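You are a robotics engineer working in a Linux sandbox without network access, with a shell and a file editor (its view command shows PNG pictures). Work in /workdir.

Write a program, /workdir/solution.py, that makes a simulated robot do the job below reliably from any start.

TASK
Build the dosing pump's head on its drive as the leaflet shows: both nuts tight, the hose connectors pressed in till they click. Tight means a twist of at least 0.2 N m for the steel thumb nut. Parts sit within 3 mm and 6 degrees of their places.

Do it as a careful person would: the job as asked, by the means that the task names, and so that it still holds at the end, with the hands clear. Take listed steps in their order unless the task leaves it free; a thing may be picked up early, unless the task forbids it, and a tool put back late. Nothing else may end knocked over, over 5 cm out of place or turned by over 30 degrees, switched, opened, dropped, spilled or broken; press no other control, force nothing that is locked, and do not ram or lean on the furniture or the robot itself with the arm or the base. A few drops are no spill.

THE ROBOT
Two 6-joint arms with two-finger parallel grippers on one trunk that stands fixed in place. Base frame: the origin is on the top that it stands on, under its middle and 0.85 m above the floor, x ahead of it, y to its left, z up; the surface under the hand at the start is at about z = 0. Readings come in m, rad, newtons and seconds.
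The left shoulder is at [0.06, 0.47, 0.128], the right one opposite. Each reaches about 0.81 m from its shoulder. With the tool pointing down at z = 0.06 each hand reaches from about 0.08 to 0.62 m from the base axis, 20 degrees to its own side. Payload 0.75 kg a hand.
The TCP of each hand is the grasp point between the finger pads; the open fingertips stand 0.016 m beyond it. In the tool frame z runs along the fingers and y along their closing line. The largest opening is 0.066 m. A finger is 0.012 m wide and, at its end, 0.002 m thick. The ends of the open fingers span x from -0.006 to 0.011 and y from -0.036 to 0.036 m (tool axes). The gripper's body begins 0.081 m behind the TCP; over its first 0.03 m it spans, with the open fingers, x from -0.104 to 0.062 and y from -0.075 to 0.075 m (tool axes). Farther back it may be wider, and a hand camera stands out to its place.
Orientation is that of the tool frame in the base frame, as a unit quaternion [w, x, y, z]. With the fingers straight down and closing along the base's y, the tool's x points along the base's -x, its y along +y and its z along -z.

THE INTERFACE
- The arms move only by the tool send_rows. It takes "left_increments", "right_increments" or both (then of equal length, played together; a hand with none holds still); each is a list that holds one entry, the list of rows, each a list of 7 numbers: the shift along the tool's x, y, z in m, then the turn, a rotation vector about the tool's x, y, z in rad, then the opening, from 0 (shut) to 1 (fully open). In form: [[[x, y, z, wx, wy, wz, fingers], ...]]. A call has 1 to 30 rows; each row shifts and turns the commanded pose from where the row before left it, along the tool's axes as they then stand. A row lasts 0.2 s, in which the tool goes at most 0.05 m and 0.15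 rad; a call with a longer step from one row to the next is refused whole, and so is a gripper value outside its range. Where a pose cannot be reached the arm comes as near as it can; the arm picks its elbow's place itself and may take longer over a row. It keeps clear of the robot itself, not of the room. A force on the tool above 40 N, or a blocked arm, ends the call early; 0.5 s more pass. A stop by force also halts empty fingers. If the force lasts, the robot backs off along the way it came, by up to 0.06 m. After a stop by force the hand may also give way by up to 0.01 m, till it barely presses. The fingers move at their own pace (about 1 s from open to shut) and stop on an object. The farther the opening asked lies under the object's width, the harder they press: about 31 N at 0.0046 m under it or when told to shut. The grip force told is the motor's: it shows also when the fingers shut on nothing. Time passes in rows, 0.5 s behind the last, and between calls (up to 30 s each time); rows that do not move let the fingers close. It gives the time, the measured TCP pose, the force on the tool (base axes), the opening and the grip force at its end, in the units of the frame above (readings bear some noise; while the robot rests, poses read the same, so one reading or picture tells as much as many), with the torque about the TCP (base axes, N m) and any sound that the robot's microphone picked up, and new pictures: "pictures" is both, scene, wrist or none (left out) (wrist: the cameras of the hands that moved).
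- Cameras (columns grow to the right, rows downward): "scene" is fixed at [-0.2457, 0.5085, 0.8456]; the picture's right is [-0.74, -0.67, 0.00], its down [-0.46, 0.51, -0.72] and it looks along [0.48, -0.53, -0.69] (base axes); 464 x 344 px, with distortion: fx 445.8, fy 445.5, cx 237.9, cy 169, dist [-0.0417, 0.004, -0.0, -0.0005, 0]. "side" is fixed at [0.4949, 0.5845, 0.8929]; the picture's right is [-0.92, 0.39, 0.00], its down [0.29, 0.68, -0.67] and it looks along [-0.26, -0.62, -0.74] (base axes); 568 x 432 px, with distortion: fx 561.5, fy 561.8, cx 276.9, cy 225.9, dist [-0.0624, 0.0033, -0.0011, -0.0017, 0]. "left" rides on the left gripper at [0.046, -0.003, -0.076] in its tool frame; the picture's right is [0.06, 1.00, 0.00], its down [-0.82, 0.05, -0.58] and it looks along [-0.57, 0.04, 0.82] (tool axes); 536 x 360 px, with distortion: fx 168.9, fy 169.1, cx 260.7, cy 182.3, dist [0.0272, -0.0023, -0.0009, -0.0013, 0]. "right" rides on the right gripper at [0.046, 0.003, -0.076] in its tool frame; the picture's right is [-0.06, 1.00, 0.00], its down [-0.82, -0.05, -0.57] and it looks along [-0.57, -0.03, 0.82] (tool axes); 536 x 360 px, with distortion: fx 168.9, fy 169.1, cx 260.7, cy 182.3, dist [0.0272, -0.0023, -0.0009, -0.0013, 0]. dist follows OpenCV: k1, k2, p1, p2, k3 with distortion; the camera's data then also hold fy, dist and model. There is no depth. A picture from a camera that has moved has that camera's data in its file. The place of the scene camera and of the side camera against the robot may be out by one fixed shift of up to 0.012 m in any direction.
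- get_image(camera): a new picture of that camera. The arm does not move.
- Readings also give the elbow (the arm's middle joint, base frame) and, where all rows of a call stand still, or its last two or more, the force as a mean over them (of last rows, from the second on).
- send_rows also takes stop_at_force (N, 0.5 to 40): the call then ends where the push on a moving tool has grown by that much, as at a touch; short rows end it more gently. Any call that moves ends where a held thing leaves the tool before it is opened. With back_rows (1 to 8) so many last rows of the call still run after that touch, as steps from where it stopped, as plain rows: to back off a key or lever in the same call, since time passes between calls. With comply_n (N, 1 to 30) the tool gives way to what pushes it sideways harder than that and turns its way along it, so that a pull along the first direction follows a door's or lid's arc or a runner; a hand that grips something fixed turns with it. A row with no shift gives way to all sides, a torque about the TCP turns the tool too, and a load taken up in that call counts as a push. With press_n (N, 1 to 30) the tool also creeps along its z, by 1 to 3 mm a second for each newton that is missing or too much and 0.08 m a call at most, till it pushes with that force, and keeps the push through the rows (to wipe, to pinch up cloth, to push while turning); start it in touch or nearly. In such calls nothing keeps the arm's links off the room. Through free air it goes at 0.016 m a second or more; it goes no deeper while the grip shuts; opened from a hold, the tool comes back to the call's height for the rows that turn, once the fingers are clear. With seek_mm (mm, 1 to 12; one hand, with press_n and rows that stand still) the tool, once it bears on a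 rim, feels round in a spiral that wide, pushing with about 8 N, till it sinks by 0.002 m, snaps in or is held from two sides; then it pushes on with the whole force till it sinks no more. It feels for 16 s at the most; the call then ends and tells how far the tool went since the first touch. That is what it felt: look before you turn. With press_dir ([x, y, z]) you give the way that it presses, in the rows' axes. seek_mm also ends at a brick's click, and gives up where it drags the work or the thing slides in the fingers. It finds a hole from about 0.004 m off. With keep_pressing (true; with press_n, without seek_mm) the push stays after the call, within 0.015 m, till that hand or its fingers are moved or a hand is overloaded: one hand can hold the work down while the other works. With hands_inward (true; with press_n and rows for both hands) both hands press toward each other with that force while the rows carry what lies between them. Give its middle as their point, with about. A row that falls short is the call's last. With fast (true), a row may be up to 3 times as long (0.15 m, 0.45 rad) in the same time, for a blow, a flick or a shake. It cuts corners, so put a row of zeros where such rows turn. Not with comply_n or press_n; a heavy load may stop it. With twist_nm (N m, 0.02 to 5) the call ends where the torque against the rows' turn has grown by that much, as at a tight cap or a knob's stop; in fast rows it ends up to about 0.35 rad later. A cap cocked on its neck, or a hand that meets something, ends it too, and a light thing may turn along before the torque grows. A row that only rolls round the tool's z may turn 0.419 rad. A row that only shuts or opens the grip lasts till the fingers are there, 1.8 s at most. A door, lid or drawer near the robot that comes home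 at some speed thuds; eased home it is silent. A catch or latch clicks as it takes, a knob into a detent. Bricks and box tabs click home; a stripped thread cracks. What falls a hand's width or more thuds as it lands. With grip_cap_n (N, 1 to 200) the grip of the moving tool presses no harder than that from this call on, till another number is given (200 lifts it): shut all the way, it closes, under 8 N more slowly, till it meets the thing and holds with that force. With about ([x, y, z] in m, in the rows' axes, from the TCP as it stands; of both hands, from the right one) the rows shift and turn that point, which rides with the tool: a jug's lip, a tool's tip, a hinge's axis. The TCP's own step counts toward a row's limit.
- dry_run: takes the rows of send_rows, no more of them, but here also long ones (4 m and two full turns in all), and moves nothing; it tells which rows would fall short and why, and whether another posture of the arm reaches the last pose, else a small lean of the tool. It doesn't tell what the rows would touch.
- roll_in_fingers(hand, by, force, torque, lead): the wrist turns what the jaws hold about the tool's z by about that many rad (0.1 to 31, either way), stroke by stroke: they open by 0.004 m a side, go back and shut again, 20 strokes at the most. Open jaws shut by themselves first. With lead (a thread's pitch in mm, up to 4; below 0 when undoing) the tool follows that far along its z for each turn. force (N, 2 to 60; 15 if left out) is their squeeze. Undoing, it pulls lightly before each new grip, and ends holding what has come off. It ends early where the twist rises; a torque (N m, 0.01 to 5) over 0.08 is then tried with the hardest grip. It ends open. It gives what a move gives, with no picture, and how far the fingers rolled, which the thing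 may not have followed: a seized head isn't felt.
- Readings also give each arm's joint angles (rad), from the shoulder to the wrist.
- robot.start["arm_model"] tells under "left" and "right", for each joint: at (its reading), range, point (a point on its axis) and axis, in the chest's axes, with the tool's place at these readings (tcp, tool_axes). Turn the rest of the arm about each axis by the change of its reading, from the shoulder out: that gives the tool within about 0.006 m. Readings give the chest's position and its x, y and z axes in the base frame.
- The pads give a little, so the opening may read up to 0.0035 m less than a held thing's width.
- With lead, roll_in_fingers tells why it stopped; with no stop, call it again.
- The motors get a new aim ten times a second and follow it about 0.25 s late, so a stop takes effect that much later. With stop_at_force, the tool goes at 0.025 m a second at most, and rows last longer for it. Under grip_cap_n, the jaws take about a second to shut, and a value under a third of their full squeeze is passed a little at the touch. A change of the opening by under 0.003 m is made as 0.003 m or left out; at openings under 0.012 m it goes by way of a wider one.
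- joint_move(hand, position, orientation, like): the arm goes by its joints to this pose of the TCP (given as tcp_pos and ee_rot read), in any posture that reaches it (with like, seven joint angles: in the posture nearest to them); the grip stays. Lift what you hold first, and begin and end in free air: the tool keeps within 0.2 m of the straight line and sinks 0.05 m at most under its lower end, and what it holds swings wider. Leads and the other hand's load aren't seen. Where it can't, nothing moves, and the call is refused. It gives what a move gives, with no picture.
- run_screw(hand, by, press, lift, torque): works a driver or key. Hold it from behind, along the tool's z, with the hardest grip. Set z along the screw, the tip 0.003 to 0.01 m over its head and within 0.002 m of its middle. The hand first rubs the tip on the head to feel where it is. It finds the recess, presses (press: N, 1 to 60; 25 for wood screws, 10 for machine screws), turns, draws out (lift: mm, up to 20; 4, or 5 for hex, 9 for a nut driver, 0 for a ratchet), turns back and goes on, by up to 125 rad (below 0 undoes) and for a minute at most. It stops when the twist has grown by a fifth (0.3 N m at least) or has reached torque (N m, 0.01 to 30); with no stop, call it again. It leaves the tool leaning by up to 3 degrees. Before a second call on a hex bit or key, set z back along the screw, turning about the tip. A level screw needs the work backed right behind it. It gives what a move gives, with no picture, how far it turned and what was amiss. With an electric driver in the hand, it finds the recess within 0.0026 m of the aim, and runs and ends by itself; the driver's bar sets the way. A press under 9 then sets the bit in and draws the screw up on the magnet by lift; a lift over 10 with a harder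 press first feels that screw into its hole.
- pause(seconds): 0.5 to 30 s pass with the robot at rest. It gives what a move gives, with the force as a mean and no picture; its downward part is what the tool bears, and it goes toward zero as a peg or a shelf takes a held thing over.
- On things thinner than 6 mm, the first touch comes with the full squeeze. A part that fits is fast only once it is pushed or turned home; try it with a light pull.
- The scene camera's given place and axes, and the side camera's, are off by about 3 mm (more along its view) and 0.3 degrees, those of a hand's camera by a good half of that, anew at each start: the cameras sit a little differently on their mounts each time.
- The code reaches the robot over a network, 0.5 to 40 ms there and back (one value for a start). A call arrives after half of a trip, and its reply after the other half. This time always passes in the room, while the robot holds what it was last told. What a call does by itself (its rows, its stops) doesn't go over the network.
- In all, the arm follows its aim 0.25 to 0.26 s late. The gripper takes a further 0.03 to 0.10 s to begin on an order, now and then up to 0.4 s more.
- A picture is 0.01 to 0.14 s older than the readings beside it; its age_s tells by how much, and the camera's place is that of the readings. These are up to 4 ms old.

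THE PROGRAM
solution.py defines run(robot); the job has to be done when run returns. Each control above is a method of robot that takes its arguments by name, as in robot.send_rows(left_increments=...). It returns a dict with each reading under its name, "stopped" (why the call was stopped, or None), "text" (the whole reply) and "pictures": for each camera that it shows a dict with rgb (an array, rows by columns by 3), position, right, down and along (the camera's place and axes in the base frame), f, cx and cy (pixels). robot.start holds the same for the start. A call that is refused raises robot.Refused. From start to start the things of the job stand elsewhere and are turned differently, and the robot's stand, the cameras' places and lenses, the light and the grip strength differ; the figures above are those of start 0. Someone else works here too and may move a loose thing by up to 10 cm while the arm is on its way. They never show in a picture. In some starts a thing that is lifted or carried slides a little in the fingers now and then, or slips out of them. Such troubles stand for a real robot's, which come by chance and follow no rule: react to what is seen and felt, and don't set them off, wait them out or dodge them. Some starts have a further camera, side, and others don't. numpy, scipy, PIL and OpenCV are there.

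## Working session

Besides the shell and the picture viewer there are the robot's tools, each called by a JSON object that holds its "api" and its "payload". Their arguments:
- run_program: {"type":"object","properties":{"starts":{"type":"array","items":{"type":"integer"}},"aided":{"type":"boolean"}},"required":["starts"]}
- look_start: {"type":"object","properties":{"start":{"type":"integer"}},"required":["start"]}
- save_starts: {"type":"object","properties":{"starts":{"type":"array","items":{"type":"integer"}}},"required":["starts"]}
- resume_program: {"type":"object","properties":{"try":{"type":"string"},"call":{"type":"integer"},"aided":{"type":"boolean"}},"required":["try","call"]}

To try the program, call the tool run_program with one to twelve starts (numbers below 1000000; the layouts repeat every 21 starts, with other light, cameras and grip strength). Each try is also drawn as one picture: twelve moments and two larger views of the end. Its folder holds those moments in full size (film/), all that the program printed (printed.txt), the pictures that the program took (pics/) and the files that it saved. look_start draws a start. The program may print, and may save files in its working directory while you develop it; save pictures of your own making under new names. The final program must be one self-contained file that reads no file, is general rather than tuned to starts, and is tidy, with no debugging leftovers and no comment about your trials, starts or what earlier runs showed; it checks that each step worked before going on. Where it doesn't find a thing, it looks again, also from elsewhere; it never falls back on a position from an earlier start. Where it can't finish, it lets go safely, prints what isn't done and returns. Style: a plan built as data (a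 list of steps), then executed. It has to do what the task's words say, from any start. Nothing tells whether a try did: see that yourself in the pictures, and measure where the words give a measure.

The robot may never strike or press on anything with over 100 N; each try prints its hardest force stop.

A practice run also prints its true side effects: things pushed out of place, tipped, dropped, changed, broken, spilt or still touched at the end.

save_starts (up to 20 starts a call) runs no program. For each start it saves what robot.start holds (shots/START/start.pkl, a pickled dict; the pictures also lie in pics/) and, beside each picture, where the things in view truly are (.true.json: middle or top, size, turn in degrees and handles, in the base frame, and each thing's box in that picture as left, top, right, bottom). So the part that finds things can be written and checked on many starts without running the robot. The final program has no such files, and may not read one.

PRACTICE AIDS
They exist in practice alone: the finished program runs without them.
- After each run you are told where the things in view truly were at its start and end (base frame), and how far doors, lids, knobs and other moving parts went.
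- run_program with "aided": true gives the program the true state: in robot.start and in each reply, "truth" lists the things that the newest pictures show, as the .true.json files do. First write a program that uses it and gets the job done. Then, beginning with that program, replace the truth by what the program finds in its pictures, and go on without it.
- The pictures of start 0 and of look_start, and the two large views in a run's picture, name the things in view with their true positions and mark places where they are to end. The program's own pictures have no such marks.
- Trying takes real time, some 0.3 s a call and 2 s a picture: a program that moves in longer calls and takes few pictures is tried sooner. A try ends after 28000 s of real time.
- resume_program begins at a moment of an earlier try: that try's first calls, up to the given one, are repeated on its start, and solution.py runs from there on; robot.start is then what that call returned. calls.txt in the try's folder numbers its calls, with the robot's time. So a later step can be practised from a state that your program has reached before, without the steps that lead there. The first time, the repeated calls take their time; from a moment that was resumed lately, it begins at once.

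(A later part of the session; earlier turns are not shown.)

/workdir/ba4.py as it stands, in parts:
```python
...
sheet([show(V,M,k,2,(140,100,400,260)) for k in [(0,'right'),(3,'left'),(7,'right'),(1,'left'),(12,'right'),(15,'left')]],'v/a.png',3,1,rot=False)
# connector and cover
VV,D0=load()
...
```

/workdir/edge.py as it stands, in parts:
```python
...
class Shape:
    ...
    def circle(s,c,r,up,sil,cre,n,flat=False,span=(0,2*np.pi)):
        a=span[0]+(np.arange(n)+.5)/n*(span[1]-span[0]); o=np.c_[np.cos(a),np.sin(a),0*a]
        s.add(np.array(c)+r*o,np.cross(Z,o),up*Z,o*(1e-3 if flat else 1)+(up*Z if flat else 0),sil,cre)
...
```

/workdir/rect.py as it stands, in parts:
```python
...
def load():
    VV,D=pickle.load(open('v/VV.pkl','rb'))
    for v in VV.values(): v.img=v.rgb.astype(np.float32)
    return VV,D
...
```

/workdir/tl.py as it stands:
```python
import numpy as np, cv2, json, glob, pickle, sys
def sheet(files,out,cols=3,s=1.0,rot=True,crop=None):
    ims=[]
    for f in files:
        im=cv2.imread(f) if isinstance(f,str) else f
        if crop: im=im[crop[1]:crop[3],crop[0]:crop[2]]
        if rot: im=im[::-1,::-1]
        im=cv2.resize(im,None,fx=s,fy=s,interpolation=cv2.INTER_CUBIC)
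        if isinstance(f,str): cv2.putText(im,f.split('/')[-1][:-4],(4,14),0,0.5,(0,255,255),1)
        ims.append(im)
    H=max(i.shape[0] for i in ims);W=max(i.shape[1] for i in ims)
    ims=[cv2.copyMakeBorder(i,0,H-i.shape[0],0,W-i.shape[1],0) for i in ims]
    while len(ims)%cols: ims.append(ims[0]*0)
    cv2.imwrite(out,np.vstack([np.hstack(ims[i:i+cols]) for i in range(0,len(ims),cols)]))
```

```bash
mkdir -p /workdir/s && cd /workdir/s && cat > 10_geo.py <<'E'
"""Builds the dosing pump's head on its drive, as the leaflet shows.

Lengths are in mm and angles in rad. Places are given in the station frame: its origin lies on the
table under the drive's shaft, x points away from the robot, y to the left and z up.
"""
from dataclasses import dataclass, field
from itertools import product

import cv2
import numpy as np
from scipy.ndimage import gaussian_filter1d, maximum_filter

X, Y, Z = np.eye(3)
DEG = np.pi / 180
HANDS = ('right', 'left')


class Failed(Exception):
    """A step did not work out."""


# ---------------------------------------------------------------------------------- geometry

def turn(vector):
    return cv2.Rodrigues(np.array(vector, float))[0]


def turn_vector(R):
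    return cv2.Rodrigues(np.ascontiguousarray(R))[0].ravel()


def unit(v):
    return v / np.maximum(np.linalg.norm(v, axis=-1, keepdims=True), 1e-12)


def length(v):
    return float(np.linalg.norm(v))


def angle(a, b):
    return float(np.arccos(np.clip(unit(a) @ unit(b), -1, 1)))


def heading(v):
    return float(np.arctan2(v[1], v[0]))


def wrap(a, period=2 * np.pi):
    return (a + period / 2) % period - period / 2


def swing(a, b):
    """The shortest turn that takes direction a to direction b."""
    axis = np.cross(a, b)
    return turn(unit(axis if length(axis) > 1e-9 else np.cross(a, [.3, .5, .8])) * angle(a, b))


def pose(place=(0, 0, 0), R=np.eye(3)):
    T = np.eye(4)
    T[:3, :3], T[:3, 3] = R, place
    return T


def inverse(T):
    return pose(-T[:3, :3].T @ T[:3, 3], T[:3, :3].T)


def apply(T, points):
    return points @ T[:3, :3].T + T[:3, 3]


def shifted(T, shift):
    return pose(T[:3, 3] + shift, T[:3, :3])


def nudged(T, twist):
    """T shifted by twist[:3] and turned about its own origin by twist[3:]."""
    return pose(T[:3, 3] + twist[:3], turn(twist[3:]) @ T[:3, :3])


def twist_to(A, B):
    return np.r_[B[:3, 3] - A[:3, 3], turn_vector(B[:3, :3] @ A[:3, :3].T)]


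def facing(yaw, pitch=0.0):
    """Tool axes with the fingers down and the camera looking toward yaw; pitch tips them forward."""
    return turn(yaw * Z) @ turn(-pitch * Y) @ np.diag([-1.0, 1.0, -1.0])


def spread(*deviations):
    return np.diag(np.square(np.concatenate([np.atleast_1d(d) for d in deviations]), dtype=float))


def rectangle(half_x, half_y, x=0.0, y=0.0):
    return [(x + i * half_x, y + j * half_y) for i, j in ((-1, -1), (1, -1), (1, 1), (-1, 1))]
E
cat > 20_shape.py <<'E'


# ------------------------------------------------------------------------------------ shapes

# How the inner side of an edge differs from its outer side, as weights on red, green and blue.
CUES = {'bright': (1 / 3, 1 / 3, 1 / 3), 'dark': (-1 / 3, -1 / 3, -1 / 3), 'red': (1, -.5, -.5),
        'green': (-.6, 1.2, -.6), 'blue': (-.5, -.5, 1), 'not red': (-.8, 0, 0),
        'not blue': (0, 0, -.8), 'cream': (.6, .4, -.3), 'any': (0, 0, 0), 'stripe': (0, 0, 0)}
CUE = {name: i for i, name in enumerate(CUES)} | {None: -1}
CUE_WEIGHTS = np.array(list(CUES.values()), np.float32)


class Shape:
    """Edges that show in a picture, and solids that hide things and stand in the hand's way.

    An edge lies between two faces. It has one cue for when it is the outline (one face shows) and
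    one for when it is a crease (both show).
    """

    def __init__(self):
        self.edges, self.barrels, self.boxes, self.posts = np.zeros((0, 14)), [], [], []

    def _add(self, points, along, face, side, outline, crease):
        columns = [np.broadcast_to(v, points.shape) for v in (points, along, face, side)]
        cues = np.broadcast_to([CUE[outline], CUE[crease]], (len(points), 2))
        self.edges = np.vstack([self.edges, np.hstack(columns + [cues])])

    def line(self, a, b, face, side, outline, crease, count):
        a, b = np.array(a, float), np.array(b, float)
        self._add(a + (np.arange(count)[:, None] + .5) / count * (b - a), unit(b - a), face, side, outline, crease)

    def rim(self, centre, radius, face, outline, crease, count, arc=(0, 2 * np.pi), outward=1):
        a = arc[0] + (np.arange(count) + .5) / count * (arc[1] - arc[0])
        out = np.c_[np.cos(a), np.sin(a), 0 * a]
        self._add(centre + radius * out, np.cross(Z, out), face, outward * out, outline, crease)

    def spot(self, centre, radius, face, cue, count):
        """A round mark or hole in a flat face."""
        self.rim(centre, radius, face, None, cue, count, outward=1e-3)

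    def border(self, corners, z, face, outline, crease, counts, trim, outward=1):
        for i, (a, b) in enumerate(zip(corners, corners[1:] + corners[:1])):
            a, b = np.r_[a, z], np.r_[b, z]
            along = unit(b - a)
            self.line(a + trim * along, b - trim * along, face, outward * np.cross(along, Z), outline, crease,
                      counts[i % len(counts)])

    def barrel(self, centre, low, high, cue, count):
        """The two outlines of an upright round wall; low and high are (z, radius)."""
        share = (np.arange(count) + .5) / count
        z, radius = (np.array(low) + share[:, None] * np.subtract(high, low)).T
        self.barrels.append((np.array(centre, float), z, radius, (high[1] - low[1]) / (high[0] - low[0]), CUE[cue]))

    def box(self, low, high):
        self.boxes.append((np.minimum(low, high).astype(float), np.maximum(low, high).astype(float)))

    def post(self, centre, radius, low, high):
        self.posts.append((np.array(centre, float), radius, low, high))

    def contour(self, eye):
        """Edge points that face the eye: their places, directions, outward directions and cues."""
        points, along, face, side = np.hsplit(self.edges[:, :12], 4)
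        sight = unit(eye - points)
        flat = np.linalg.norm(side, axis=1) < .5
        a = (face * sight).sum(1)
        b = np.where(flat, a, (side * sight).sum(1))
        both = (a > 0) & (b > 0)
        cue = np.where(both, self.edges[:, 13], np.where((a > 0) | (b > 0), self.edges[:, 12], -1))
        cue[(abs(a) < .1) | (abs(b) < .08)] = -1
        rows = [np.c_[points, along, np.where(both[:, None], unit(side), face + side), cue]]
        for centre, z, radius, slope, cue in self.barrels:
            away = eye[:2] - centre
            cosine = (radius + slope * (eye[2] - z)) / max(length(away), 1e-6)
            for sign in (1, -1):
                a = heading(away) + sign * np.arccos(np.clip(cosine, -1, 1))
                out = np.c_[np.cos(a), np.sin(a), 0 * a]
                rows.append(np.c_[centre + radius[:, None] * out[:, :2], z, Z + slope * out, out,
                                  np.where(abs(cosine) < .9, cue, -1)])
        rows = np.vstack(rows)
        rows = rows[rows[:, 9] >= 0]
        return rows[:, :3], rows[:, 3:6], rows[:, 6:9], rows[:, 9].astype(int)

    def hides(self, points, eye, margin):
        sight = eye - points
        sight[abs(sight) < 1e-9] = 1e-9
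        hidden = np.zeros(len(points), bool)
        for low, high in self.boxes:
            a, b = (low - margin - points) / sight, (high + margin - points) / sight
            hidden |= np.minimum(np.maximum(a, b).min(1), 1) > np.maximum(np.minimum(a, b).max(1), 0) + 1e-6
        for centre, radius, low, high in self.posts:
            off = points[:, :2] - centre
            square, mixed = (sight[:, :2] ** 2).sum(1), (off * sight[:, :2]).sum(1)
            root = np.sqrt(np.maximum(mixed ** 2 - square * ((off ** 2).sum(1) - (radius + margin) ** 2), 0))
            a, b = (low - margin - points[:, 2]) / sight[:, 2], (high + margin - points[:, 2]) / sight[:, 2]
            enter = np.maximum((-mixed - root) / square, np.minimum(a, b))
            leave = np.minimum((-mixed + root) / square, np.maximum(a, b))
            hidden |= np.minimum(leave, 1) > np.maximum(enter, 0) + 1e-6
        return hidden

    def distance(self, points):
        """How far each point is from the solids; negative inside."""
        beyond = [np.maximum(low - points, points - high) for low, high in self.boxes]
        beyond += [np.c_[np.linalg.norm(points[:, :2] - centre, axis=1) - radius,
                         np.maximum(low - points[:, 2], points[:, 2] - high)]
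                   for centre, radius, low, high in self.posts]
        return np.min([np.linalg.norm(np.maximum(b, 0), axis=1) + np.minimum(b.max(1), 0) for b in beyond], axis=0)

    def skin(self):
        """Points on the solids' edges."""
        ring = np.c_[np.cos(np.arange(12) * np.pi / 6), np.sin(np.arange(12) * np.pi / 6)]
        points = [np.c_[centre + radius * ring, np.full(12, z)]
                  for centre, radius, low, high in self.posts for z in (low, high)]
        for low, high in self.boxes:
            steps = [np.linspace(a, b, int((b - a) / 14) + 2) for a, b in zip(low, high)]
            points.append(np.array(list(product(steps[0], steps[1], (low[2], high[2])))))
        return np.vstack(points)


BOARD_TOP, DRIVE_TOP, SHAFT_TOP, STUD_TOP = 8.0, 70.0, 109.0, 126.0
BOARD_LOW, BOARD_HIGH = np.array([-145.0, -310.0]), np.array([105.0, 310.0])
STUDS = [np.array([0.0, -49.0]), np.array([0.0, 49.0])]
PORTS = [np.array([-52.0, -46.0]), np.array([-52.0, 46.0])]
PINS = [20.5 * np.array(way) for way in ((1, 0), (0, 1), (-1, 0), (0, -1))]


def station_shape():
    """The drive with its studs, the board under it and the small block on the board."""
    s = Shape()
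    s.border(rectangle(69.2, 74.3, x=-5.3), 69.2, Z, 'bright', None, [20], trim=8)
    s.border(rectangle(120, 305, x=-20), BOARD_TOP, Z, None, 'stripe', [24, 60], trim=6, outward=1e-3)
    for stud in STUDS:
        s.barrel(stud, (74, 2.7), (110, 2.7), 'dark', 8)
        s.post(stud, 2.8, DRIVE_TOP, STUD_TOP)
    s.box((-74.5, -74.3, 0), (64, 74.3, 69))
    s.box((-82, -60, 15), (-74, 60, 60))
    s.box((*BOARD_LOW, -10), (*BOARD_HIGH, BOARD_TOP))
    s.box((-107.5, -292, 0), (-82.5, -223, 20))
    s.post((0, 0), 6.5, DRIVE_TOP, SHAFT_TOP)
    return s


def shaft_shape():
    s = Shape()
    sides = [-Y, X, Y, -X]
    for i, corner in enumerate(rectangle(5, 5)):
        s.line((*corner, 78), (*corner, 103), sides[i - 1], sides[i], 'any', 'any', 10)
    s.box((-5, -5, DRIVE_TOP), (5, 5, 107))
    return s


def wheel_shape(colour, pins):
    """The rotor (with pins) or the disc (with holes for them); the origin is the plate's middle."""
    s = Shape()
    s.rim((0, 0, 4.4), 28, Z, colour, 'bright', 48)
    s.rim((0, 0, -4.4), 28, -Z, colour, None, 48)
    s.border(rectangle(5.3, 5.3), 4.4, Z, None, 'not ' + colour, [4], trim=1.2, outward=1e-3)
    s.post((0, 0), 28, -4.4, 4.4)
    for pin in PINS:
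        if pins:
            s.barrel(pin, (9, 2.7), (24, 2.7), 'any', 6)
            s.post(pin, 2.7, 4, 29)
        else:
            s.spot((*pin, 4.4), 3.25, Z, 'not ' + colour, 10)
    return s


def ring_shape(radius, height, bore, face_cue, wall_cue):
    """A roller or a nut; the origin is its middle."""
    s = Shape()
    for face in (Z, -Z):
        s.rim(face * height / 2, radius, face, face_cue, 'any', 26)
        s.spot(face * height / 2, bore, face, 'dark', 12)
    s.barrel((0, 0), (2 - height / 2, radius), (height / 2 - 2, radius), wall_cue, 5)
    s.post((0, 0), radius, -height / 2, height / 2)
    return s


def cassette_shape():
    """The origin lies in its underside, on the shaft's axis."""
    s = Shape()
    for side, stud, port in zip((-1, 1), STUDS, PORTS):
        s.spot((*stud, 39), 2.9, Z, 'dark', 12)
        s.spot((*port, 39), 9.16, Z, 'bright', 24)
        s.spot((*port, 39), 3.5, Z, 'dark', 12)
        s.line((-60, side * 33.45, 39), (0, side * 33.45, 39), Z, -side * Y, 'any', 'bright', 12)
        s.line((-60, side * 62.2, 39), (44, side * 62.2, 39), Z, side * Y, 'any', 'bright', 16)
        s.line((-66, side * 36, 39), (-66, side * 57, 39), Z, -X, 'any', 'bright', 5)
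        s.line((50, side * 20, 39), (50, side * 56, 39), Z, X, 'any', 'bright', 7)
        s.box((-66, side * 33.5, 0), (50, side * 62, 39))
        s.box((24, side * 24, 0), (50, side * 34, 39))
    s.rim((0, 0, 39), 33.45, Z, 'any', 'bright', 16, arc=(-np.pi / 2, np.pi / 2), outward=-1)
    s.border(rectangle(6, 16, x=44), 58.5, Z, 'any', 'bright', [3, 8], trim=2)
    s.box((33.5, -34, 0), (50, 34, 39))
    s.box((38, -16, 39), (50, 16, 58.5))
    return s


def cover_shape():
    """The origin is the middle of its underside."""
    s = Shape()
    s.border(rectangle(34, 62), 3, Z, 'any', 'any', [10, 20], trim=9)
    for stud in STUDS:
        s.spot((*stud, 4), 3.2, Z, 'any', 12)
    s.rim((0, 0, 26), 8, Z, 'blue', 'bright', 24)
    s.barrel((0, 0), (8, 8), (24, 8), 'blue', 6)
    s.box((-34, -62, 0), (34, 62, 4))
    s.post((0, 0), 8, 4, 26)
    return s


def connector_shape():
    """The origin is its middle; the plug points down and the barb up."""
    s = Shape()
    s.rim((0, 0, -18), 2.6, -Z, 'green', None, 8)
    s.barrel((0, 0), (-16, 3.3), (-9.5, 3.3), 'green', 4)
    s.rim((0, 0, -8), 6.9, -Z, 'green', None, 20)
    s.barrel((0, 0), (-7, 6.9), (5, 6.9), 'green', 7)
    s.rim((0, 0, 6), 6.9, Z, 'green', None, 20)
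    s.barrel((0, 0), (9.5, 3.2), (16.5, 2.1), 'green', 5)
    s.rim((0, 0, 18), 1.7, Z, 'green', None, 6)
    s.post((0, 0), 3.3, -17.5, -8)
    s.post((0, 0), 6.9, -8, 6)
    s.post((0, 0), 2.1, 6, 17.5)
    return s


def finger_shape():
    """The outline of the open fingers' ends as the hand's camera sees it, in the tool frame."""
    s = Shape()
    lines = [((-4, 34.56, 16), (-12.5, 35.98, -18), (0, -1, 0), 20),
             ((8.14, 37, 17), (12.97, 48.5, -8), (1, 1, 0), 20),
             ((-2, 33.73, 18.3), (3, 33.87, 18.8), (0, -1, 0), 4)]
    for (a, b, out, count), mirror in product(lines, ([1, 1, 1], [1, -1, 1])):
        a, b, out = np.multiply([a, b, out], mirror)
        s.line(a, b, unit([46, 0, -76] - a), 1e-3 * out, None, 'dark', count)
    return s


STATION, SHAFT, FINGERS = station_shape(), shaft_shape(), finger_shape()
SHAPES = {'rotor': wheel_shape('blue', pins=True), 'disc': wheel_shape('red', pins=False),
          'roller': ring_shape(8, 17, 3, 'any', 'any'), 'nut': ring_shape(12.7, 16, 2.9, 'any', 'any'),
          'cassette': cassette_shape(), 'cover': cover_shape(), 'connector': connector_shape()}
E
cat > 30_vision.py <<'E'


# ------------------------------------------------------------------------------------ vision

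# Two convex pieces that enclose one open finger, in the tool frame.
FINGER_HULLS = [np.array(hull, float) for hull in (
    [(-4, 33.6, 18), (6, 33.6, 19), (-4, 37, 18), (8, 37, 18), (13, 48.5, -8), (9, 40, -41), (12, 60, -35),
     (-21, 42, -55), (-21, 64, -50), (-8, 45, -5)],
    [(9, 40, -38), (12, 62, -35), (22, 42, -50), (22, 66, -50), (19, 41, -42), (19, 66, -42), (22, 42, -58),
     (22, 66, -58), (-22, 42, -58), (-22, 42, -52), (-18, 42, -72), (16, 42, -72), (16, 66, -72)])]
FULL_OPENING = 66.0


class View:
    """A picture together with the pose T of the camera that took it."""

    def __init__(self, picture, T):
        self.image = np.asarray(picture['rgb']).astype(np.float32)
        self.focal = np.array([picture['f'], picture.get('fy', picture['f'])], float)
        self.centre = np.array([picture['cx'], picture['cy']], float)
        self.lens = np.array(picture.get('dist', np.zeros(5)), float)
        self.covered = np.zeros(self.image.shape[:2], np.uint8)
        self.T = T

    @property
    def eye(self):
        return self.T[:3, 3]

    def cover_fingers(self, tool, opening):
        for hull, side in product(FINGER_HULLS, (1, -1)):
            corners = self.project(apply(tool, (hull - (FULL_OPENING - opening) / 2 * Y) * [1, side, 1]))
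            cv2.fillConvexPoly(self.covered, cv2.convexHull(np.round(corners).astype(np.int32)), 1)
        self.covered = cv2.dilate(self.covered, np.ones((7, 7), np.uint8))

    def project(self, points):
        local = (points - self.eye) @ self.T[:3, :3]
        depth = np.maximum(local[..., 2], 1)
        x, y = local[..., 0] / depth, local[..., 1] / depth
        square = np.minimum(x * x + y * y, 6)
        k1, k2, p1, p2 = self.lens[:4]
        radial = 1 + k1 * square + k2 * square ** 2
        return np.stack([x * radial + 2 * p1 * x * y + p2 * (square + 2 * x * x),
                         y * radial + 2 * p2 * x * y + p1 * (square + 2 * y * y)], -1) * self.focal + self.centre

    def rays(self, pixels):
        matrix = np.array([[self.focal[0], 0, self.centre[0]], [0, self.focal[1], self.centre[1]], [0, 0, 1]])
        flat = cv2.undistortPoints(np.array(pixels, float).reshape(-1, 1, 2), matrix, self.lens).reshape(-1, 2)
        return unit(np.c_[flat, np.ones(len(flat))] @ self.T[:3, :3].T)

    def on_level(self, pixels, z):
        rays = self.rays(pixels)
        return self.eye + rays * ((z - self.eye[2]) / np.minimum(rays[:, 2], -1e-3))[:, None]

    def shows(self, points, blockers=()):
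        """Which points lie in the picture, behind neither the fingers nor the blockers."""
        pixels = self.project(points)
        seen = ((points - self.eye) @ self.T[:3, 2] > 20) & (pixels > 3).all(-1)
        seen &= (pixels < np.array(self.covered.shape[::-1]) - 4).all(-1)
        seen[seen] = self.covered[pixels[seen][:, 1].astype(int), pixels[seen][:, 0].astype(int)] == 0
        for shape, T in blockers:
            back = inverse(T)
            seen[seen] = ~shape.hides(apply(back, points[seen]), apply(back, self.eye), 0.7)
        return seen

    def colours(self, pixels):
        pixels = pixels.astype(np.float32)
        return cv2.remap(self.image, pixels[..., 0], pixels[..., 1], cv2.INTER_CUBIC, borderMode=cv2.BORDER_REPLICATE)

    def nearest_edges(self, pixels, normals, cues, reach):
        """Looks along each normal for an edge of the right kind: how far off it is, and how strong."""
        steps = np.arange(-reach - 2, reach + 2.01, .5)
        across = pixels[:, None] + steps[None, :, None] * normals[:, None]
        along = (normals[:, ::-1] * [1, -1])[:, None]
        profile = (self.colours(across - along) + self.colours(across) + self.colours(across + along)) / 3
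        fall = -2 * gaussian_filter1d(profile, 1.2, axis=1, order=1, mode='nearest')
        answer = (fall * CUE_WEIGHTS[cues][:, None]).sum(2)
        plain, stripe = cues == CUE['any'], cues == CUE['stripe']
        answer[plain] = np.sqrt((fall[plain] ** 2).mean(2))
        answer[stripe] = -8 * gaussian_filter1d(profile[stripe].mean(2), 2, axis=1, order=2, mode='nearest')
        before, here, after, steps = answer[:, 3:-5], answer[:, 4:-4], answer[:, 5:-3], steps[4:-4]
        merit = np.where((here > before) & (here >= after), np.sqrt(np.maximum(here, 0)), 0)
        best = (merit * np.exp(-(steps / reach) ** 2)).argmax(1)
        before, here, after, merit = (a[np.arange(len(best)), best] for a in (before, here, after, merit))
        fine = .25 * np.clip((after - before) / np.maximum(2 * here - before - after, 1e-6), -1, 1)
        return steps[best] + fine, np.where(merit > 0, here, 0)

    def match(self, shape, T, blockers, reach):
        """Pairs the shape's visible edge points with edges in the picture."""
        eye = apply(inverse(T), self.eye)
        points, along, out, cues = shape.contour(eye)
        seen = self.shows(apply(T, points), blockers) & ~shape.hides(points, eye, -0.6)
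        if seen.sum() < 4:
            return None
        points = points[seen]
        pixels = self.project(apply(T, points))
        normals = unit((self.project(apply(T, points + .1 * along[seen])) - pixels)[:, ::-1] * [1, -1])
        normals *= np.sign(((self.project(apply(T, points + .1 * out[seen])) - pixels) * normals).sum(1))[:, None]
        offsets, strength = self.nearest_edges(pixels, normals, cues[seen], reach)
        return points, pixels + offsets[:, None] * normals, normals, np.clip((strength - 1.5) / 5, 0, 1)


@dataclass
class Fit:
    T: np.ndarray
    score: float          # share of the visible edge points that met an edge in the picture
    count: int            # number of visible edge points
    weight: np.ndarray    # what the edges alone tell about the twist: inverse covariance
    pull: np.ndarray      # ... and the weight times the twist that they still ask for


def fit_shape(shape, start, views, prior, reaches, blockers=(), pivot=(0, 0, 0)):
    """Moves the shape from its start until its edges lie on those in the pictures.

    prior is the covariance of the twist about pivot, a point in the shape's frame.
    """
    anchor, back = start @ pose(pivot), pose(-np.array(pivot, float))
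    stiffness, here = np.linalg.inv(prior), anchor
    weight, pull, hits = np.zeros((6, 6)), np.zeros(6), np.zeros(0)
    for reach in reaches:
        matches = [(view, view.match(shape, here @ back, blockers, reach)) for view in views]
        matches = [(view, found) for view, found in matches if found]
        if not matches:
            return Fit(start, 0.0, 0, np.zeros((6, 6)), np.zeros(6))
        for tolerance in np.maximum(reach * np.array([.5, .35, .25]), .45):
            rows, misses, trust = [], [], []
            for view, (points, pixels, normals, strength) in matches:
                points = apply(here @ back, points)
                seen = view.project(points)
                slope = ((view.project(points + .01 * np.eye(3)[:, None]) - seen) * normals).sum(2).T / .01
                rows.append(np.c_[slope, np.cross(points - here[:3, 3], slope)])
                misses.append(((pixels - seen) * normals).sum(1))
                trust.append(strength)
            rows, misses, trust = np.vstack(rows), np.concatenate(misses), np.concatenate(trust)
            hits = trust / (1 + (misses / .9) ** 4)
            trust = trust / (1 + (misses / tolerance) ** 2) ** 2 / (2 * tolerance) ** 2
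            weight, pull = rows.T @ (trust[:, None] * rows), rows.T @ (trust * misses)
            step = np.linalg.solve(weight + stiffness, pull + stiffness @ twist_to(here, anchor))
            here, pull = nudged(here, step), pull - weight @ step
    return Fit(here @ back, float(hits.mean()), len(hits), weight, pull)
E
cat > 40_calib.py <<'E'


# ------------------------------------------------------------------ kinematics and calibration

JOINTS = [0, 1, 3, 4, 5, 6]      # the readings that belong to the six real joints
READING_NOISE = 0.9e-3
HAND_CENTRE = 120.0              # the hand's weight acts this far behind the TCP


def rotation_of(quaternion):
    w, *axis = unit(np.array(quaternion, float))
    return turn(unit(np.array(axis)) * 2 * np.arctan2(length(axis), w))


def straightened(columns):
    u, _, v = np.linalg.svd(np.array(columns, float).T)
    return u @ v


class Chain:
    """The joints of one arm, in the base frame."""

    def __init__(self, start, hand):
        model, chest = start['arm_model'][hand], np.array(start['chest position'])
        self.zero = np.array(model['at'])[JOINTS]
        self.limits = np.array(model['range'])[JOINTS]
        self.points = 1000 * (np.array(model['point'])[JOINTS] + chest)
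        self.axes = unit(np.array(model['axis'], float)[JOINTS])
        self.home = pose(1000 * (np.array(model['tcp']) + chest), straightened(model['tool_axes']))

    def forward(self, q):
        """The tool's pose, and the axis of each joint with a point on it."""
        R, shift, axes, points = np.eye(3), np.zeros(3), np.empty((6, 3)), np.empty((6, 3))
        for i in range(6):
            axes[i], points[i] = R @ self.axes[i], R @ self.points[i] + shift
            R = R @ turn(self.axes[i] * (q[i] - self.zero[i]))
            shift = points[i] - R @ self.points[i]
        return pose(shift, R) @ self.home, axes, points

    def levers(self, q):
        """The lever that the hand's weight has about each joint, in m."""
        T, axes, points = self.forward(q)
        arm = T[:3, 3] - HAND_CENTRE * T[:3, 2] - points
        return (axes[:, 1] * arm[:, 0] - axes[:, 0] * arm[:, 1]) / 1000

    def inverse(self, goal, q):
        """Joint angles near q that reach the goal, or None."""
        for _ in range(14):
            T, axes, points = self.forward(q)
            miss = twist_to(T, goal)
            if length(miss[:3]) < .02 and length(miss[3:]) < 1e-4:
                return q
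            step = np.linalg.solve(joint_twists(axes, points, T[:3, 3]) + 1e-9 * np.eye(6), miss)
            q = q + step / max(1, abs(step).max() / .5)
        return None

    def usual_posture(self, goal):
        """A guess at the joint angles, with the elbow up and the forearm not rolled."""
        wrist = goal[:3, 3] - 200 * goal[:3, 2]
        q = np.array([heading(wrist - self.points[0]), 0.2, 1.5, 0.0, 1.3, 0.0])
        for _ in range(2):
            R = self.forward(q)[0][:3, :3]
            q[5] = wrap(q[5] + heading(R.T @ swing(goal[:3, 2], R[:, 2]) @ goal[:3, 0]))
        return q


def joint_twists(axes, points, place):
    return np.vstack([np.cross(axes, place - points).T, axes.T])


class Calibration:
    """Where the station stands, and how the hands truly lie against their readings.

    The unknowns are the station's x, y and yaw in the base frame and, for each arm, the offsets of
    its six joints, the sag of shoulder, elbow and wrist, and the twist of its camera on its mount.
    """
    SAGGING = np.array([[0, 1, 0, 0, 0, 0], [0, 0, 1, 0, 0, 0], [0, 0, 0, 1, 1, 0]], float).T
    ARM_SPREAD = np.r_[[.035] * 6, [.015] * 3, [1.5] * 3, [.004] * 3]

    def __init__(self, start):
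        self.chains = {hand: Chain(start, hand) for hand in HANDS}
        self.mounts, self.sightings = {}, []
        arm = np.r_[np.zeros(6), 0, -.025, -.012, np.zeros(6)]
        self.expected = np.r_[np.zeros(3), arm, arm]
        self.deviation = np.r_[30, 30, .1, self.ARM_SPREAD, self.ARM_SPREAD]
        for hand in HANDS:
            picture = start['pictures'][hand]
            camera = pose(1000 * np.array(picture['position']),
                          straightened([picture[axis] for axis in ('right', 'down', 'along')]))
            tool = pose(1000 * np.array(start[hand + '_tcp_pos']), rotation_of(start[hand + '_ee_rot']))
            self.mounts[hand] = inverse(tool) @ camera
        self.values, self.covariance = self.expected.copy(), spread(self.deviation)

    @staticmethod
    def _columns(hand):
        first = 3 + 15 * HANDS.index(hand)
        return slice(first, first + 15)

    @property
    def base(self):
        """The base frame's pose in the station frame."""
        return inverse(pose((*self.values[:2], 0), turn(self.values[2] * Z)))

    def set_station(self, place, yaw):
        self.values[:3] = self.expected[:3] = (*place[:2], yaw)

    def check_mount(self, hand, picture):
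        """Corrects the camera's place on the hand by where the open fingers show in its picture."""
        view = View(picture, self.mounts[hand])
        fit = fit_shape(FINGERS, np.eye(4), [view], spread([2] * 3, [1e-5] * 3), (6, 4, 2.5, 1.5))
        if fit.score > .75:
            self.mounts[hand] = inverse(fit.T) @ view.T
            self.deviation[self._columns(hand)][9:12] = .4
        return fit.score > .75

    def mount(self, hand):
        twist = self.values[self._columns(hand)][9:]
        return self.mounts[hand] @ pose(twist[:3], turn(twist[3:]))

    def _bend(self, hand, q):
        values = self.values[self._columns(hand)]
        return values[:6] + self.chains[hand].levers(q) * (self.SAGGING @ values[6:9])

    def links(self, hand, q):
        """The tool's true pose at readings q, and the joints' axes with a point on each."""
        T, axes, points = self.chains[hand].forward(q + self._bend(hand, q))
        base = self.base
        return base @ T, axes @ base[:3, :3].T, apply(base, points)

    def readings(self, hand, goal, near=None):
        """The joint readings at which the tool truly has the goal pose, or None."""
        chain, goal = self.chains[hand], inverse(self.base) @ goal
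        q = chain.inverse(goal, chain.usual_posture(goal) if near is None else near + self._bend(hand, near))
        return None if q is None else q - self._bend(hand, q - self._bend(hand, q))

    def camera(self, hand, q):
        """The camera's pose, how it depends on the unknowns, and its covariance from the readings."""
        tool, axes, points = self.links(hand, q)
        T = tool @ self.mount(hand)
        joints = joint_twists(axes, points, T[:3, 3])
        slope = np.zeros((6, len(self.values)))
        slope[:3, :2] = -self.base[:3, :2]
        slope[:, 2] = np.r_[-np.cross(Z, T[:3, 3]), -Z]
        slope[:, self._columns(hand)] = np.c_[joints, joints * self.chains[hand].levers(q) @ self.SAGGING,
                                              np.kron(np.eye(2), T[:3, :3])]
        return T, slope, READING_NOISE ** 2 * joints @ joints.T + spread([.25] * 3, [5e-4] * 3)

    def learn(self, hand, q, T, covariance):
        """Takes in a measured camera pose and solves for the unknowns anew."""
        self.sightings.append((hand, q, T, covariance))
        for _ in range(3 if len(self.sightings) < 12 else 1):
            weight = np.diag(self.deviation ** -2.0)
            pull = weight @ (self.expected - self.values)
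            for hand, q, T, covariance in self.sightings:
                predicted, slope, noise = self.camera(hand, q)
                miss, trust = twist_to(predicted, T), np.linalg.inv(covariance + noise)
                doubt = np.linalg.inv(covariance + noise + slope @ self.covariance @ slope.T)
                trust /= 1 + miss @ doubt @ miss / 30
                weight += slope.T @ trust @ slope
                pull += slope.T @ trust @ miss
            self.values += np.linalg.solve(weight, pull)
        self.covariance = np.linalg.inv(weight)

    def locate(self, hand, q, picture, opening, blockers, unloaded=True):
        """A view whose camera pose is fitted to the station's edges, and the score of that fit."""
        T, slope, noise = self.camera(hand, q)
        view = View(picture, T)
        view.cover_fingers(T @ inverse(self.mount(hand)), opening)
        prior = 2 * (noise + slope @ self.covariance @ slope.T)
        if not unloaded:
            prior += spread([1.5] * 3, [.008] * 3)
        doubt = view.focal[0] * (np.sqrt(np.trace(prior[3:, 3:])) + np.sqrt(np.trace(prior[:3, :3])) / 250)
        reaches = [r for r in (18, 13, 9, 6, 4) if r < 2.5 * doubt] + [3, 2, 1.5]
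        fit = fit_shape(STATION, np.eye(4), [view], prior, reaches, blockers, pivot=T[:3, 3])
        if fit.score < .5 or fit.count < 20:
            return view, 0.0
        view.T = inverse(fit.T) @ T
        if unloaded:
            covariance = np.linalg.inv(fit.weight + np.linalg.inv(spread([30] * 3, [.2] * 3)))
            self.learn(hand, q, nudged(view.T, -covariance @ fit.pull), covariance)
        return view, fit.score
E
cd /workdir; cat > dev.py <<'E'
"""dev helpers: loads the solution's modules as one namespace"""
import glob,pickle,json,sys,time,os
import numpy as np, cv2
from tl import sheet
np.set_printoptions(precision=2,suppress=True,linewidth=200)
for _f in sorted(glob.glob('/workdir/s/[0-9]*.py')): exec(compile(open(_f).read(),_f,'exec'))
def overlay(view,items,s=2,crop=None,label=''):
    im=cv2.resize(view.image[:,:,::-1].clip(0,255).astype(np.uint8),None,fx=s,fy=s,interpolation=cv2.INTER_CUBIC)
    for i,(shape,T) in enumerate(items):
        m=view.match(shape,T,[b for j,b in enumerate(items) if j!=i],2)
        if not m: continue
        P,px,n,w=m; uv=view.project(apply(T,P)); r=((px-uv)*n).sum(1)
        for u,ok in zip((uv+.5)*s-.5,(abs(r)<.8)&(w>.3)): cv2.circle(im,(int(round(u[0])),int(round(u[1]))),int(s>=3),(0,255,0) if ok else (0,0,255),-1)
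    if crop is not None:
        u=view.project(np.array(crop[0],float))*s; im=cv2.getRectSubPix(im,(crop[1],crop[2]),(float(u[0]),float(u[1])))
    im=im[::-1,::-1].copy(); cv2.putText(im,label,(4,14),0,.5,(0,255,255),1); return im
E
cat > t1.py <<'E'
from dev import *
L=pickle.load(open(glob.glob('runs/005*/log.pkl')[0],'rb')); st=pickle.load(open('shots/0/start.pkl','rb'))
cal=Calibration(st); cal.set_station((335,-80),0.02)
for h in HANDS: print(cal.check_mount(h,st['pictures'][h]),cal.mounts[h][:3,3])
ims=[]
for i,l in enumerate(L):
    h=l['h'];r=l['r']
    if h not in r.get('pictures',{}): continue
    q=np.array(r[h+'_joint angles'])[JOINTS]; T0=cal.camera(h,q)[0]; t=time.time()
    v,s=cal.locate(h,q,r['pictures'][h],r[h+'_opening']*1000,[])
    e=twist_to(T0,v.T); print(i,h,l['tag'],round(s,2),e[:3],e[3:]*1e3,round(time.time()-t,2))
    if len(ims)<6: ims.append(overlay(v,[(STATION,np.eye(4))],1))
print(cal.values[:2],cal.values[2]*1e3); print(cal.values[3:].reshape(2,15)*np.r_[[1e3]*9,1,1,1,[1e3]*3])
sheet(ims,'v/a.png',3,1,rot=False)
E
python t1.py
```

```text
True [ 47.29   2.22 -77.4 ]
True [ 46.11  -2.89 -74.16]
1 right  0.89 [ 4.47  8.   -2.87] [-18.73 -29.73  51.4 ] 0.02
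2 right  0.87 [-0.05 -0.11  0.46] [ 0.94 -0.86  0.2 ] 0.01
3 right rest 0.87 [-0.03 -0.13 -0.36] [-0.77  0.3   0.04] 0.01
4 right rest 0.88 [-0.25 -0.14  0.62] [0.41 0.25 0.06] 0.01
5 right x+1 0.88 [-0.17 -0.12  0.28] [-0.03  0.27  0.01] 0.01
6 right x+1 0.88 [ 0.22 -0.18 -0.34] [-0.86  0.6  -1.  ] 0.02
7 right x+1 0.86 [ 0.4  -0.05 -0.27] [ 0.17  0.14 -0.8 ] 0.02
8 right x+1 0.86 [ 0.23 -0.44  0.11] [-0.52  0.16 -0.82] 0.02
9 right x-1 0.85 [ 0.28 -0.32 -0.09] [-0.36  0.07 -0.74] 0.02
10 right x-1 0.84 [ 0.26 -0.28  0.09] [-0.26 -0.15 -0.63] 0.02
11 right x-1 0.85 [ 0.09 -0.42 -0.31] [-1.35  0.77 -0.73] 0.02
12 right x-1 0.87 [-0.01 -0.02  0.11] [ 0.47 -0.25 -0.37] 0.01
13 right x-1 0.87 [0.19 0.02 0.  ] [ 0.17 -0.23 -0.09] 0.01
14 right x-1 0.87 [ 0.13 -0.11 -0.1 ] [-0.17 -0.12 -0.19] 0.01
15 right x-1 0.89 [-0.28 -0.19 -0.12] [-1.14  0.77  0.65] 0.01
16 right x+1 0.89 [-0.29 -0.15 -0.04] [-1.03  0.73  0.74] 0.01
17 right x+1 0.89 [-0.24 -0.07  0.13] [-0.63  0.44  0.72] 0.01
18 right x+1 0.88 [-0.16 -0.07 -0.02] [-0.32  0.49 -0.34] 0.01
19 right y+1 0.87 [-0.08 -0.03  0.43] [ 0.64 -0.39 -0.4 ] 0.01
20 right y+1 0.88 [0.01 0.05 0.29] [ 0.73 -0.46 -0.35] 0.01
21 right y+1 0.88 [0.06 0.15 0.41] [ 1.24 -0.89 -0.39] 0.01
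22 right y+1 0.88 [ 0.01  0.09 -0.24] [-0.49  0.05 -0.01] 0.02
23 right y-1 0.88 [-0.23 -0.2   0.1 ] [-0.65  0.14  0.02] 0.02
24 right y-1 0.88 [-0.04  0.05  0.54] [ 0.83 -0.86  0.04] 0.02
25 right y-1 0.88 [-0.07  0.    0.37] [ 0.41 -0.68  0.25] 0.02
26 right y-1 0.87 [ 0.36 -0.02  0.34] [ 1.13 -1.17 -0.26] 0.02
27 right y-1 0.88 [-0.08  0.24 -0.4 ] [-0.54  0.45  1.06] 0.02
28 right y-1 0.91 [-0.1   0.08 -0.05] [-0.   -0.03  0.28] 0.02
29 right y-1 0.91 [ 0.43 -0.2  -0.01] [ 0.12 -0.37 -0.92] 0.02
30 right y+1 0.91 [ 0.43 -0.2  -0.24] [-0.31 -0.18 -0.79] 0.02
31 right y+1 0.91 [ 0.44 -0.2   0.13] [ 0.57 -0.8  -0.87] 0.02
32 right y+1 0.87 [ 0.23 -0.38  0.  ] [-0.78 -0.24 -0.29] 0.02
33 right z+1 0.87 [ 0.35 -0.19  0.01] [-0.14 -0.33 -0.57] 0.02
34 right z+1 0.88 [ 0.25 -0.3  -0.  ] [-0.45 -0.28 -0.41] 0.02
35 right z+1 0.88 [ 0.29 -0.15  0.29] [ 0.51 -0.95 -0.41] 0.02
36 right z+1 0.88 [ 0.22 -0.16  0.54] [ 0.67 -1.2  -0.25] 0.02
37 right z-1 0.88 [ 0.07 -0.38  0.19] [-0.67 -0.24 -0.37] 0.02
38 right z-1 0.88 [ 0.13 -0.26 -0.5 ] [-1.64  0.42 -0.34] 0.02
39 right z-1 0.87 [ 0.39  0.17 -0.06] [ 0.6  -0.86 -0.14] 0.02
40 right z-1 0.88 [ 0.18 -0.12 -0.33] [-0.93  0.07 -0.14] 0.02
41 right z-1 0.87 [ 0.23 -0.01  0.01] [-0.02 -0.61  0.09] 0.02
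42 right z-1 0.87 [ 0.08 -0.16 -0.35] [-1.04  0.23 -0.06] 0.02
43 right z-1 0.86 [ 0.09 -0.13 -0.22] [-0.72  0.04  0.02] 0.02
44 right z+1 0.86 [ 0.05 -0.17 -0.33] [-1.    0.26 -0.07] 0.02
45 right z+1 0.86 [ 0.03 -0.2  -0.33] [-1.21  0.39 -0.08] 0.02
46 right z+1 0.87 [-0.25  0.19 -0.26] [ 0.27  0.92 -0.03] 0.02
47 right cal 0.94 [-0.16  0.83  0.33] [1.14 0.   0.67] 0.03
48 right cal 0.9 [ 0.29 -0.59  0.01] [ 2.1  -0.42  1.01] 0.03
49 right cal 0.85 [-0.09 -0.06  0.09] [ 1.98  0.88 -0.7 ] 0.03
50 right cal 0.86 [-0.16  0.42 -0.21] [ 1.24 -1.32  0.01] 0.03
51 right cal 0.81 [-0.22 -0.36  0.35] [1.48 0.06 0.74] 0.03
52 right cal 0.74 [ 0.08  0.   -0.06] [ 1.65 -2.25  0.09] 0.03
53 right cal 0.87 [-0.22 -0.22 -0.07] [-0.04  0.15 -0.05] 0.03
54 right cal 0.75 [ 0.13  0.31 -0.15] [-0.8  -0.38  0.45] 0.03
55 right cal 0.76 [ 0.07  0.12 -0.01] [ 1.54 -0.9   0.53] 0.03
56 right cal 0.84 [-0.13  0.2  -0.33] [0.2  0.45 0.09] 0.03
57 right cal 0.9 [-0.31  0.12 -0.04] [ 0.18 -0.81  1.59] 0.03
58 right cal 0.81 [-0.31 -0.01 -0.38] [-0.78 -0.34  0.71] 0.03
59 right cal 0.93 [-0.18  0.12  0.12] [-0.3   0.73 -0.08] 0.03
60 right cal 0.86 [-0.32  0.05 -0.31] [-0.55  1.   -0.71] 0.03
61 right cal 0.85 [-0.65  0.25 -0.03] [ 0.06  1.13 -0.22] 0.03
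62 right cal 0.72 [ 0.18 -0.15  0.47] [ 0.29 -0.96  0.64] 0.03
63 right cal 0.84 [ 0.32 -0.19  0.1 ] [-0.46  0.07  0.11] 0.03
64 right cal 0.74 [ 0.18 -0.27 -0.19] [-1.9  -0.53  0.58] 0.03
65 right cal 0.88 [ 0.23 -0.16 -0.56] [-1.84  0.18 -0.01] 0.03
66 right cal 0.65 [ 0.13  0.18 -0.22] [-0.02 -0.59  0.69] 0.03
67 right cal 0.98 [0.39 0.07 0.28] [ 0.64 -1.24 -0.23] 0.03
68 right cal 0.9 [ 0.09 -0.13  0.28] [ 0.37 -1.55 -0.39] 0.03
69 right cal 0.79 [ 0.27 -0.16 -0.14] [-0.73  0.76 -0.92] 0.03
70 right cal 0.8 [-0.34 -0.09  0.11] [-0.46  1.01  0.49] 0.03
71 left cal 0.0 [0. 0. 0.] [0. 0. 0.] 0.02
72 left cal 0.66 [-0.81 -4.   -1.5 ] [ 0.14 -7.29 45.92] 0.05
73 left cal 0.73 [ 3.   -0.66  1.29] [ 0.42  4.67 -0.61] 0.05
74 left cal 0.69 [-0.29 -0.31 -0.12] [ 1.51  1.99 -0.25] 0.04
75 left cal 0.79 [1.07 0.17 0.05] [ 1.69 -2.01  2.77] 0.04
76 left cal 0.81 [-0.48 -0.15 -1.29] [ 2.77  2.74 -0.01] 0.04
77 left cal 0.65 [ 0.69 -0.16  0.36] [ 0.54 -0.08  1.07] 0.04
78 left cal 0.57 [-0.16 -0.23 -0.12] [-1.37  0.65 -0.26] 0.04
79 left cal 0.6 [ 0.4  -0.15  0.27] [ 0.47 -1.3  -0.23] 0.04
80 left cal 0.74 [-0.93  0.08 -0.18] [ 1.05  1.18 -1.01] 0.04
81 left cal 0.68 [ 0.13 -0.36  0.16] [-0.95 -0.79 -0.18] 0.04
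82 left cal 0.64 [ 0.37  0.17 -0.92] [2.97 1.08 0.84] 0.04
83 left cal 0.65 [ 0.59  0.3  -0.71] [2.43 1.18 2.6 ] 0.04
84 left cal 0.71 [ 0.39  0.27 -0.05] [ 0.79 -0.39  0.62] 0.04
85 left cal 0.78 [-0.41 -0.13  0.19] [-0.02  2.34 -2.34] 0.04
[330.7  -88.88] 1.531658338827399
[[  9.52   2.77   2.13 -31.45  -7.46 -19.83  -0.6  -22.45  -9.59   0.19   0.51  -0.41  -3.57  -0.77  -1.98]
 [ -2.24   9.36  -8.76   4.34   1.54  49.57  -1.41 -16.04  -3.61  -0.37   0.12  -0.06  -1.81   2.05   2.77]]
```

```bash
cd /workdir/s && python - <<'E'
s=open('40_calib.py').read()
s=s.replace("np.r_[[.035] * 6, [.015] * 3","np.r_[[.02] * 3, [.03] * 2, .04, [.012] * 3")
s=s.replace("""        fit = fit_shape(STATION, np.eye(4), [view], prior, reaches, blockers, pivot=T[:3, 3])
        if fit.score""","""        sizes, ways = np.linalg.eigh(prior[3:, 3:])
        rolls = (0, -1, 1, -2, 2) if sizes[2] > .015 ** 2 else (0,)
        guesses = [nudged(pose(view.eye), np.r_[0, 0, 0, .7 * roll * np.sqrt(sizes[2]) * ways[:, 2]]) @ pose(-view.eye)
                   for roll in rolls]
        fit = max((fit_shape(STATION, np.eye(4), [view], prior, reaches, blockers, view.eye, guess)
                   for guess in guesses), key=lambda fit: fit.score)
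        if fit.score""")
open('40_calib.py','w').write(s)
s=open('30_vision.py').read()
s=s.replace("blockers=(), pivot=(0, 0, 0)):","blockers=(), pivot=(0, 0, 0), guess=None):")
s=s.replace("""    prior is the covariance of the twist about pivot, a point in the shape's frame.
""","""    prior is the covariance of the twist about pivot, a point in the shape's frame. The search
    begins at guess, if there is one.
""")
s=s.replace("np.linalg.inv(prior), anchor\n","np.linalg.inv(prior), anchor if guess is None else guess @ pose(pivot)\n")
open('30_vision.py','w').write(s)
E
cat > 50_arm.py <<'E'


# ------------------------------------------------------------------------------------ motion

ROW_SHIFT, ROW_TURN = 45.0, 0.135      # what a row covers at full speed
FRICTION = np.array([3.7, 9.6, 8.0, 3.3, 3.9, 3.7]) * 1e-3


class Arm:
    """One arm. Its joints rest short of their aims by friction and weight: the lag. Each move
    adds the lag that is to be expected, and corrects that figure by where the joints came to rest."""

    def __init__(self, robot, hand, calibration):
        self.robot, self.hand, self.calibration = robot, hand, calibration
        self.chain = calibration.chains[hand]
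        self.reply = robot.start
        self.lag = self._play(self.q)[0]
        self.asked_opening = min(self.opening, FULL_OPENING)

    def reading(self, name):
        return self.reply[f'{self.hand}_{name}']

    @property
    def q(self):
        return np.array(self.reading('joint angles'))[JOINTS]

    @property
    def opening(self):
        return 1000 * self.reading('opening')

    @property
    def tool(self):
        return self.tool_at(self.q)

    def tool_at(self, q):
        return self.calibration.links(self.hand, q)[0]

    def solve(self, goal, near=None):
        """Joint readings that reach the goal with some room left in every joint, or None."""
        q = self.calibration.readings(self.hand, goal, near)
        if q is None or (q < self.chain.limits[:, 0] + .1).any() or (q > self.chain.limits[:, 1] - .1).any():
            return None
        return q if q[2] > .38 and q[4] > .2 else None

    def _play(self, q):
        """The middle and the half width of the band in which each joint's lag lies."""
        lever = self.chain.levers(q)
        middle = np.array([0, 1 - 40 * lever[1], -8.3, -100 * lever[3], -90 * lever[4], 0]) * 1e-3
        return middle, FRICTION + np.array([0, .03 * (lever[1] - .35), 0, 0, 0, 0])

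    def line(self, goal, speed=ROW_SHIFT, start=None):
        """The joint readings, row by row, of a straight move."""
        q = self.q if start is None else start
        T, path = self.tool_at(q), []
        twist = twist_to(T, goal)
        count = int(np.ceil(max(length(twist[:3]) / speed, length(twist[3:]) / ROW_TURN, 1)))
        for share in np.arange(1, count + 1) / count:
            q = self.calibration.readings(self.hand, nudged(T, share * twist), q)
            if q is None:
                raise Failed('a pose is out of reach')
            path.append(q)
        return path

    def sweep(self, goal, start=None):
        """The joint readings, row by row, of a move on which the joints turn together."""
        start = self.q if start is None else start
        shares = np.linspace(0, 1, 9)
        poses = [self.chain.forward(start + share * (goal - start))[0] for share in shares]
        twists = [twist_to(a, b) for a, b in zip(poses, poses[1:])]
        rows = np.cumsum([0] + [max(length(t[:3]) / ROW_SHIFT, length(t[3:]) / ROW_TURN, 1e-6) for t in twists])
        marks = np.linspace(0, rows[-1], int(np.ceil(rows[-1])) + 1)[1:]
        return [start + share * (goal - start) for share in np.interp(marks, rows, shares)]

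    def follow(self, path, opening=None, touching=False):
        """Runs along the path and comes gently to rest; touching says that something may hold it up."""
        if opening is not None:
            self.asked_opening = opening
        last = path[-1] - ([self.q] + path)[-2]
        if abs(last).max() > .02:
            path = path[:-1] + [path[-1] - .4 * last, path[-1] - .1 * last, path[-1]]
        start = q = self.q
        middle, band = self._play(q)
        side = np.clip((self.lag - middle) / band, -1, 1)
        aims = [q + self.lag]
        for goal in path:
            side = np.clip(side + (goal - q) / 5e-4, -1, 1)
            middle, band = self._play(goal)
            aims.append(goal + middle + side * band)
            q = goal
        rows = self._rows([self.chain.forward(aim)[0] for aim in aims])
        for first in range(0, len(rows), 30):
            self.send(rows[first:first + 30])
        self.lag = aims[-1] - self.q
        if not touching:
            slid = (abs(self.q - start) > 4e-3) & (abs(side) == 1)
            usual = np.where(slid, middle + side * band, np.clip(self.lag, middle - band, middle + band))
            self.lag += .7 * (usual - self.lag)

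    def _rows(self, aims):
        rows = []
        for a, b in zip(aims, aims[1:]):
            twist = twist_to(a, b)
            count = int(np.ceil(max(length(twist[:3]) / 49.5, length(twist[3:]) / .149, 1)))
            for share in np.arange(count) / count:
                axes = nudged(a, share * twist)[:3, :3]
                rows.append([*(twist[:3] @ axes / count / 1000), *(twist[3:] @ axes / count)])
        return rows

    def send(self, rows, **options):
        grip = float(np.clip(self.asked_opening / FULL_OPENING, 0, 1))
        rows = [[float(value) for value in row] + [grip] for row in rows]
        self.reply = self.robot.send_rows(**{self.hand + '_increments': [rows]}, pictures='none', **options)
        if (self.reply['stopped'] or 'out of reach' in self.reply['text']) and not options:
            self.lag = np.zeros(6)
            raise Failed(f'the {self.hand} arm was stopped ({self.reply["stopped"] or "out of reach"})')

    def go(self, goal, speed=ROW_SHIFT, **options):
        self.follow(self.line(goal, speed), **options)

    def set_fingers(self, opening):
        self.asked_opening = opening
        self.send([[0] * 6])

    def picture(self):
        return self.robot.get_image(camera=self.hand)['pictures'][self.hand]
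E
cd /workdir; cat > t1.py <<'E'
from dev import *
st=pickle.load(open('shots/0/start.pkl','rb'))
cal=Calibration(st); cal.set_station((325,-78),0)
class R: start=st
gx,gy=np.meshgrid(np.arange(0,560,4),np.arange(-580,380,4),indexing='ij'); G=apply(cal.base,np.stack([gx,gy,0*gx+15],-1).reshape(-1,3))
ims=[]
for op in (66,0):
  for poses in ([('right',150,-300,0,0),('right',250,-290,0,0),('right',350,-260,0,0),('right',440,-230,0,0),('left',150,120,0,0),('left',250,110,0,0),('left',350,110,0,0),('left',440,130,0,0)],
     [('right',170,-340,0,0),('right',300,-330,0,0),('right',420,-260,20,0),('right',280,-120,60,0),('left',170,130,0,0),('left',300,160,0,0),('left',410,110,-20,0),('left',230,30,-30,0)]):
    cov=np.zeros(len(G))
    for h,x,y,yaw,pit in poses:
        a=Arm(R,h,cal); T=cal.base@pose((x,y,215),facing(yaw*DEG,pit*DEG)); q=a.solve(T)
        if q is None: print('no',h,x,y); continue
        v=View(st['pictures'][h],cal.camera(h,q)[0]); v.cover_fingers(T,op); d=v.eye-G
        cov+=v.shows(G,[(STATION,np.eye(4))])&(np.linalg.norm(d,axis=1)<400)
    im=cv2.applyColorMap((np.clip(cov,0,4)*63).astype(np.uint8).reshape(gx.shape),cv2.COLORMAP_JET)[::-1,::-1]
    ims.append(im)
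sheet(ims,'v/a.png',2,2,rot=False)
E
python t1.py
```

```text
no left 350 110
no left 300 160
no left 350 110
no left 300 160
```

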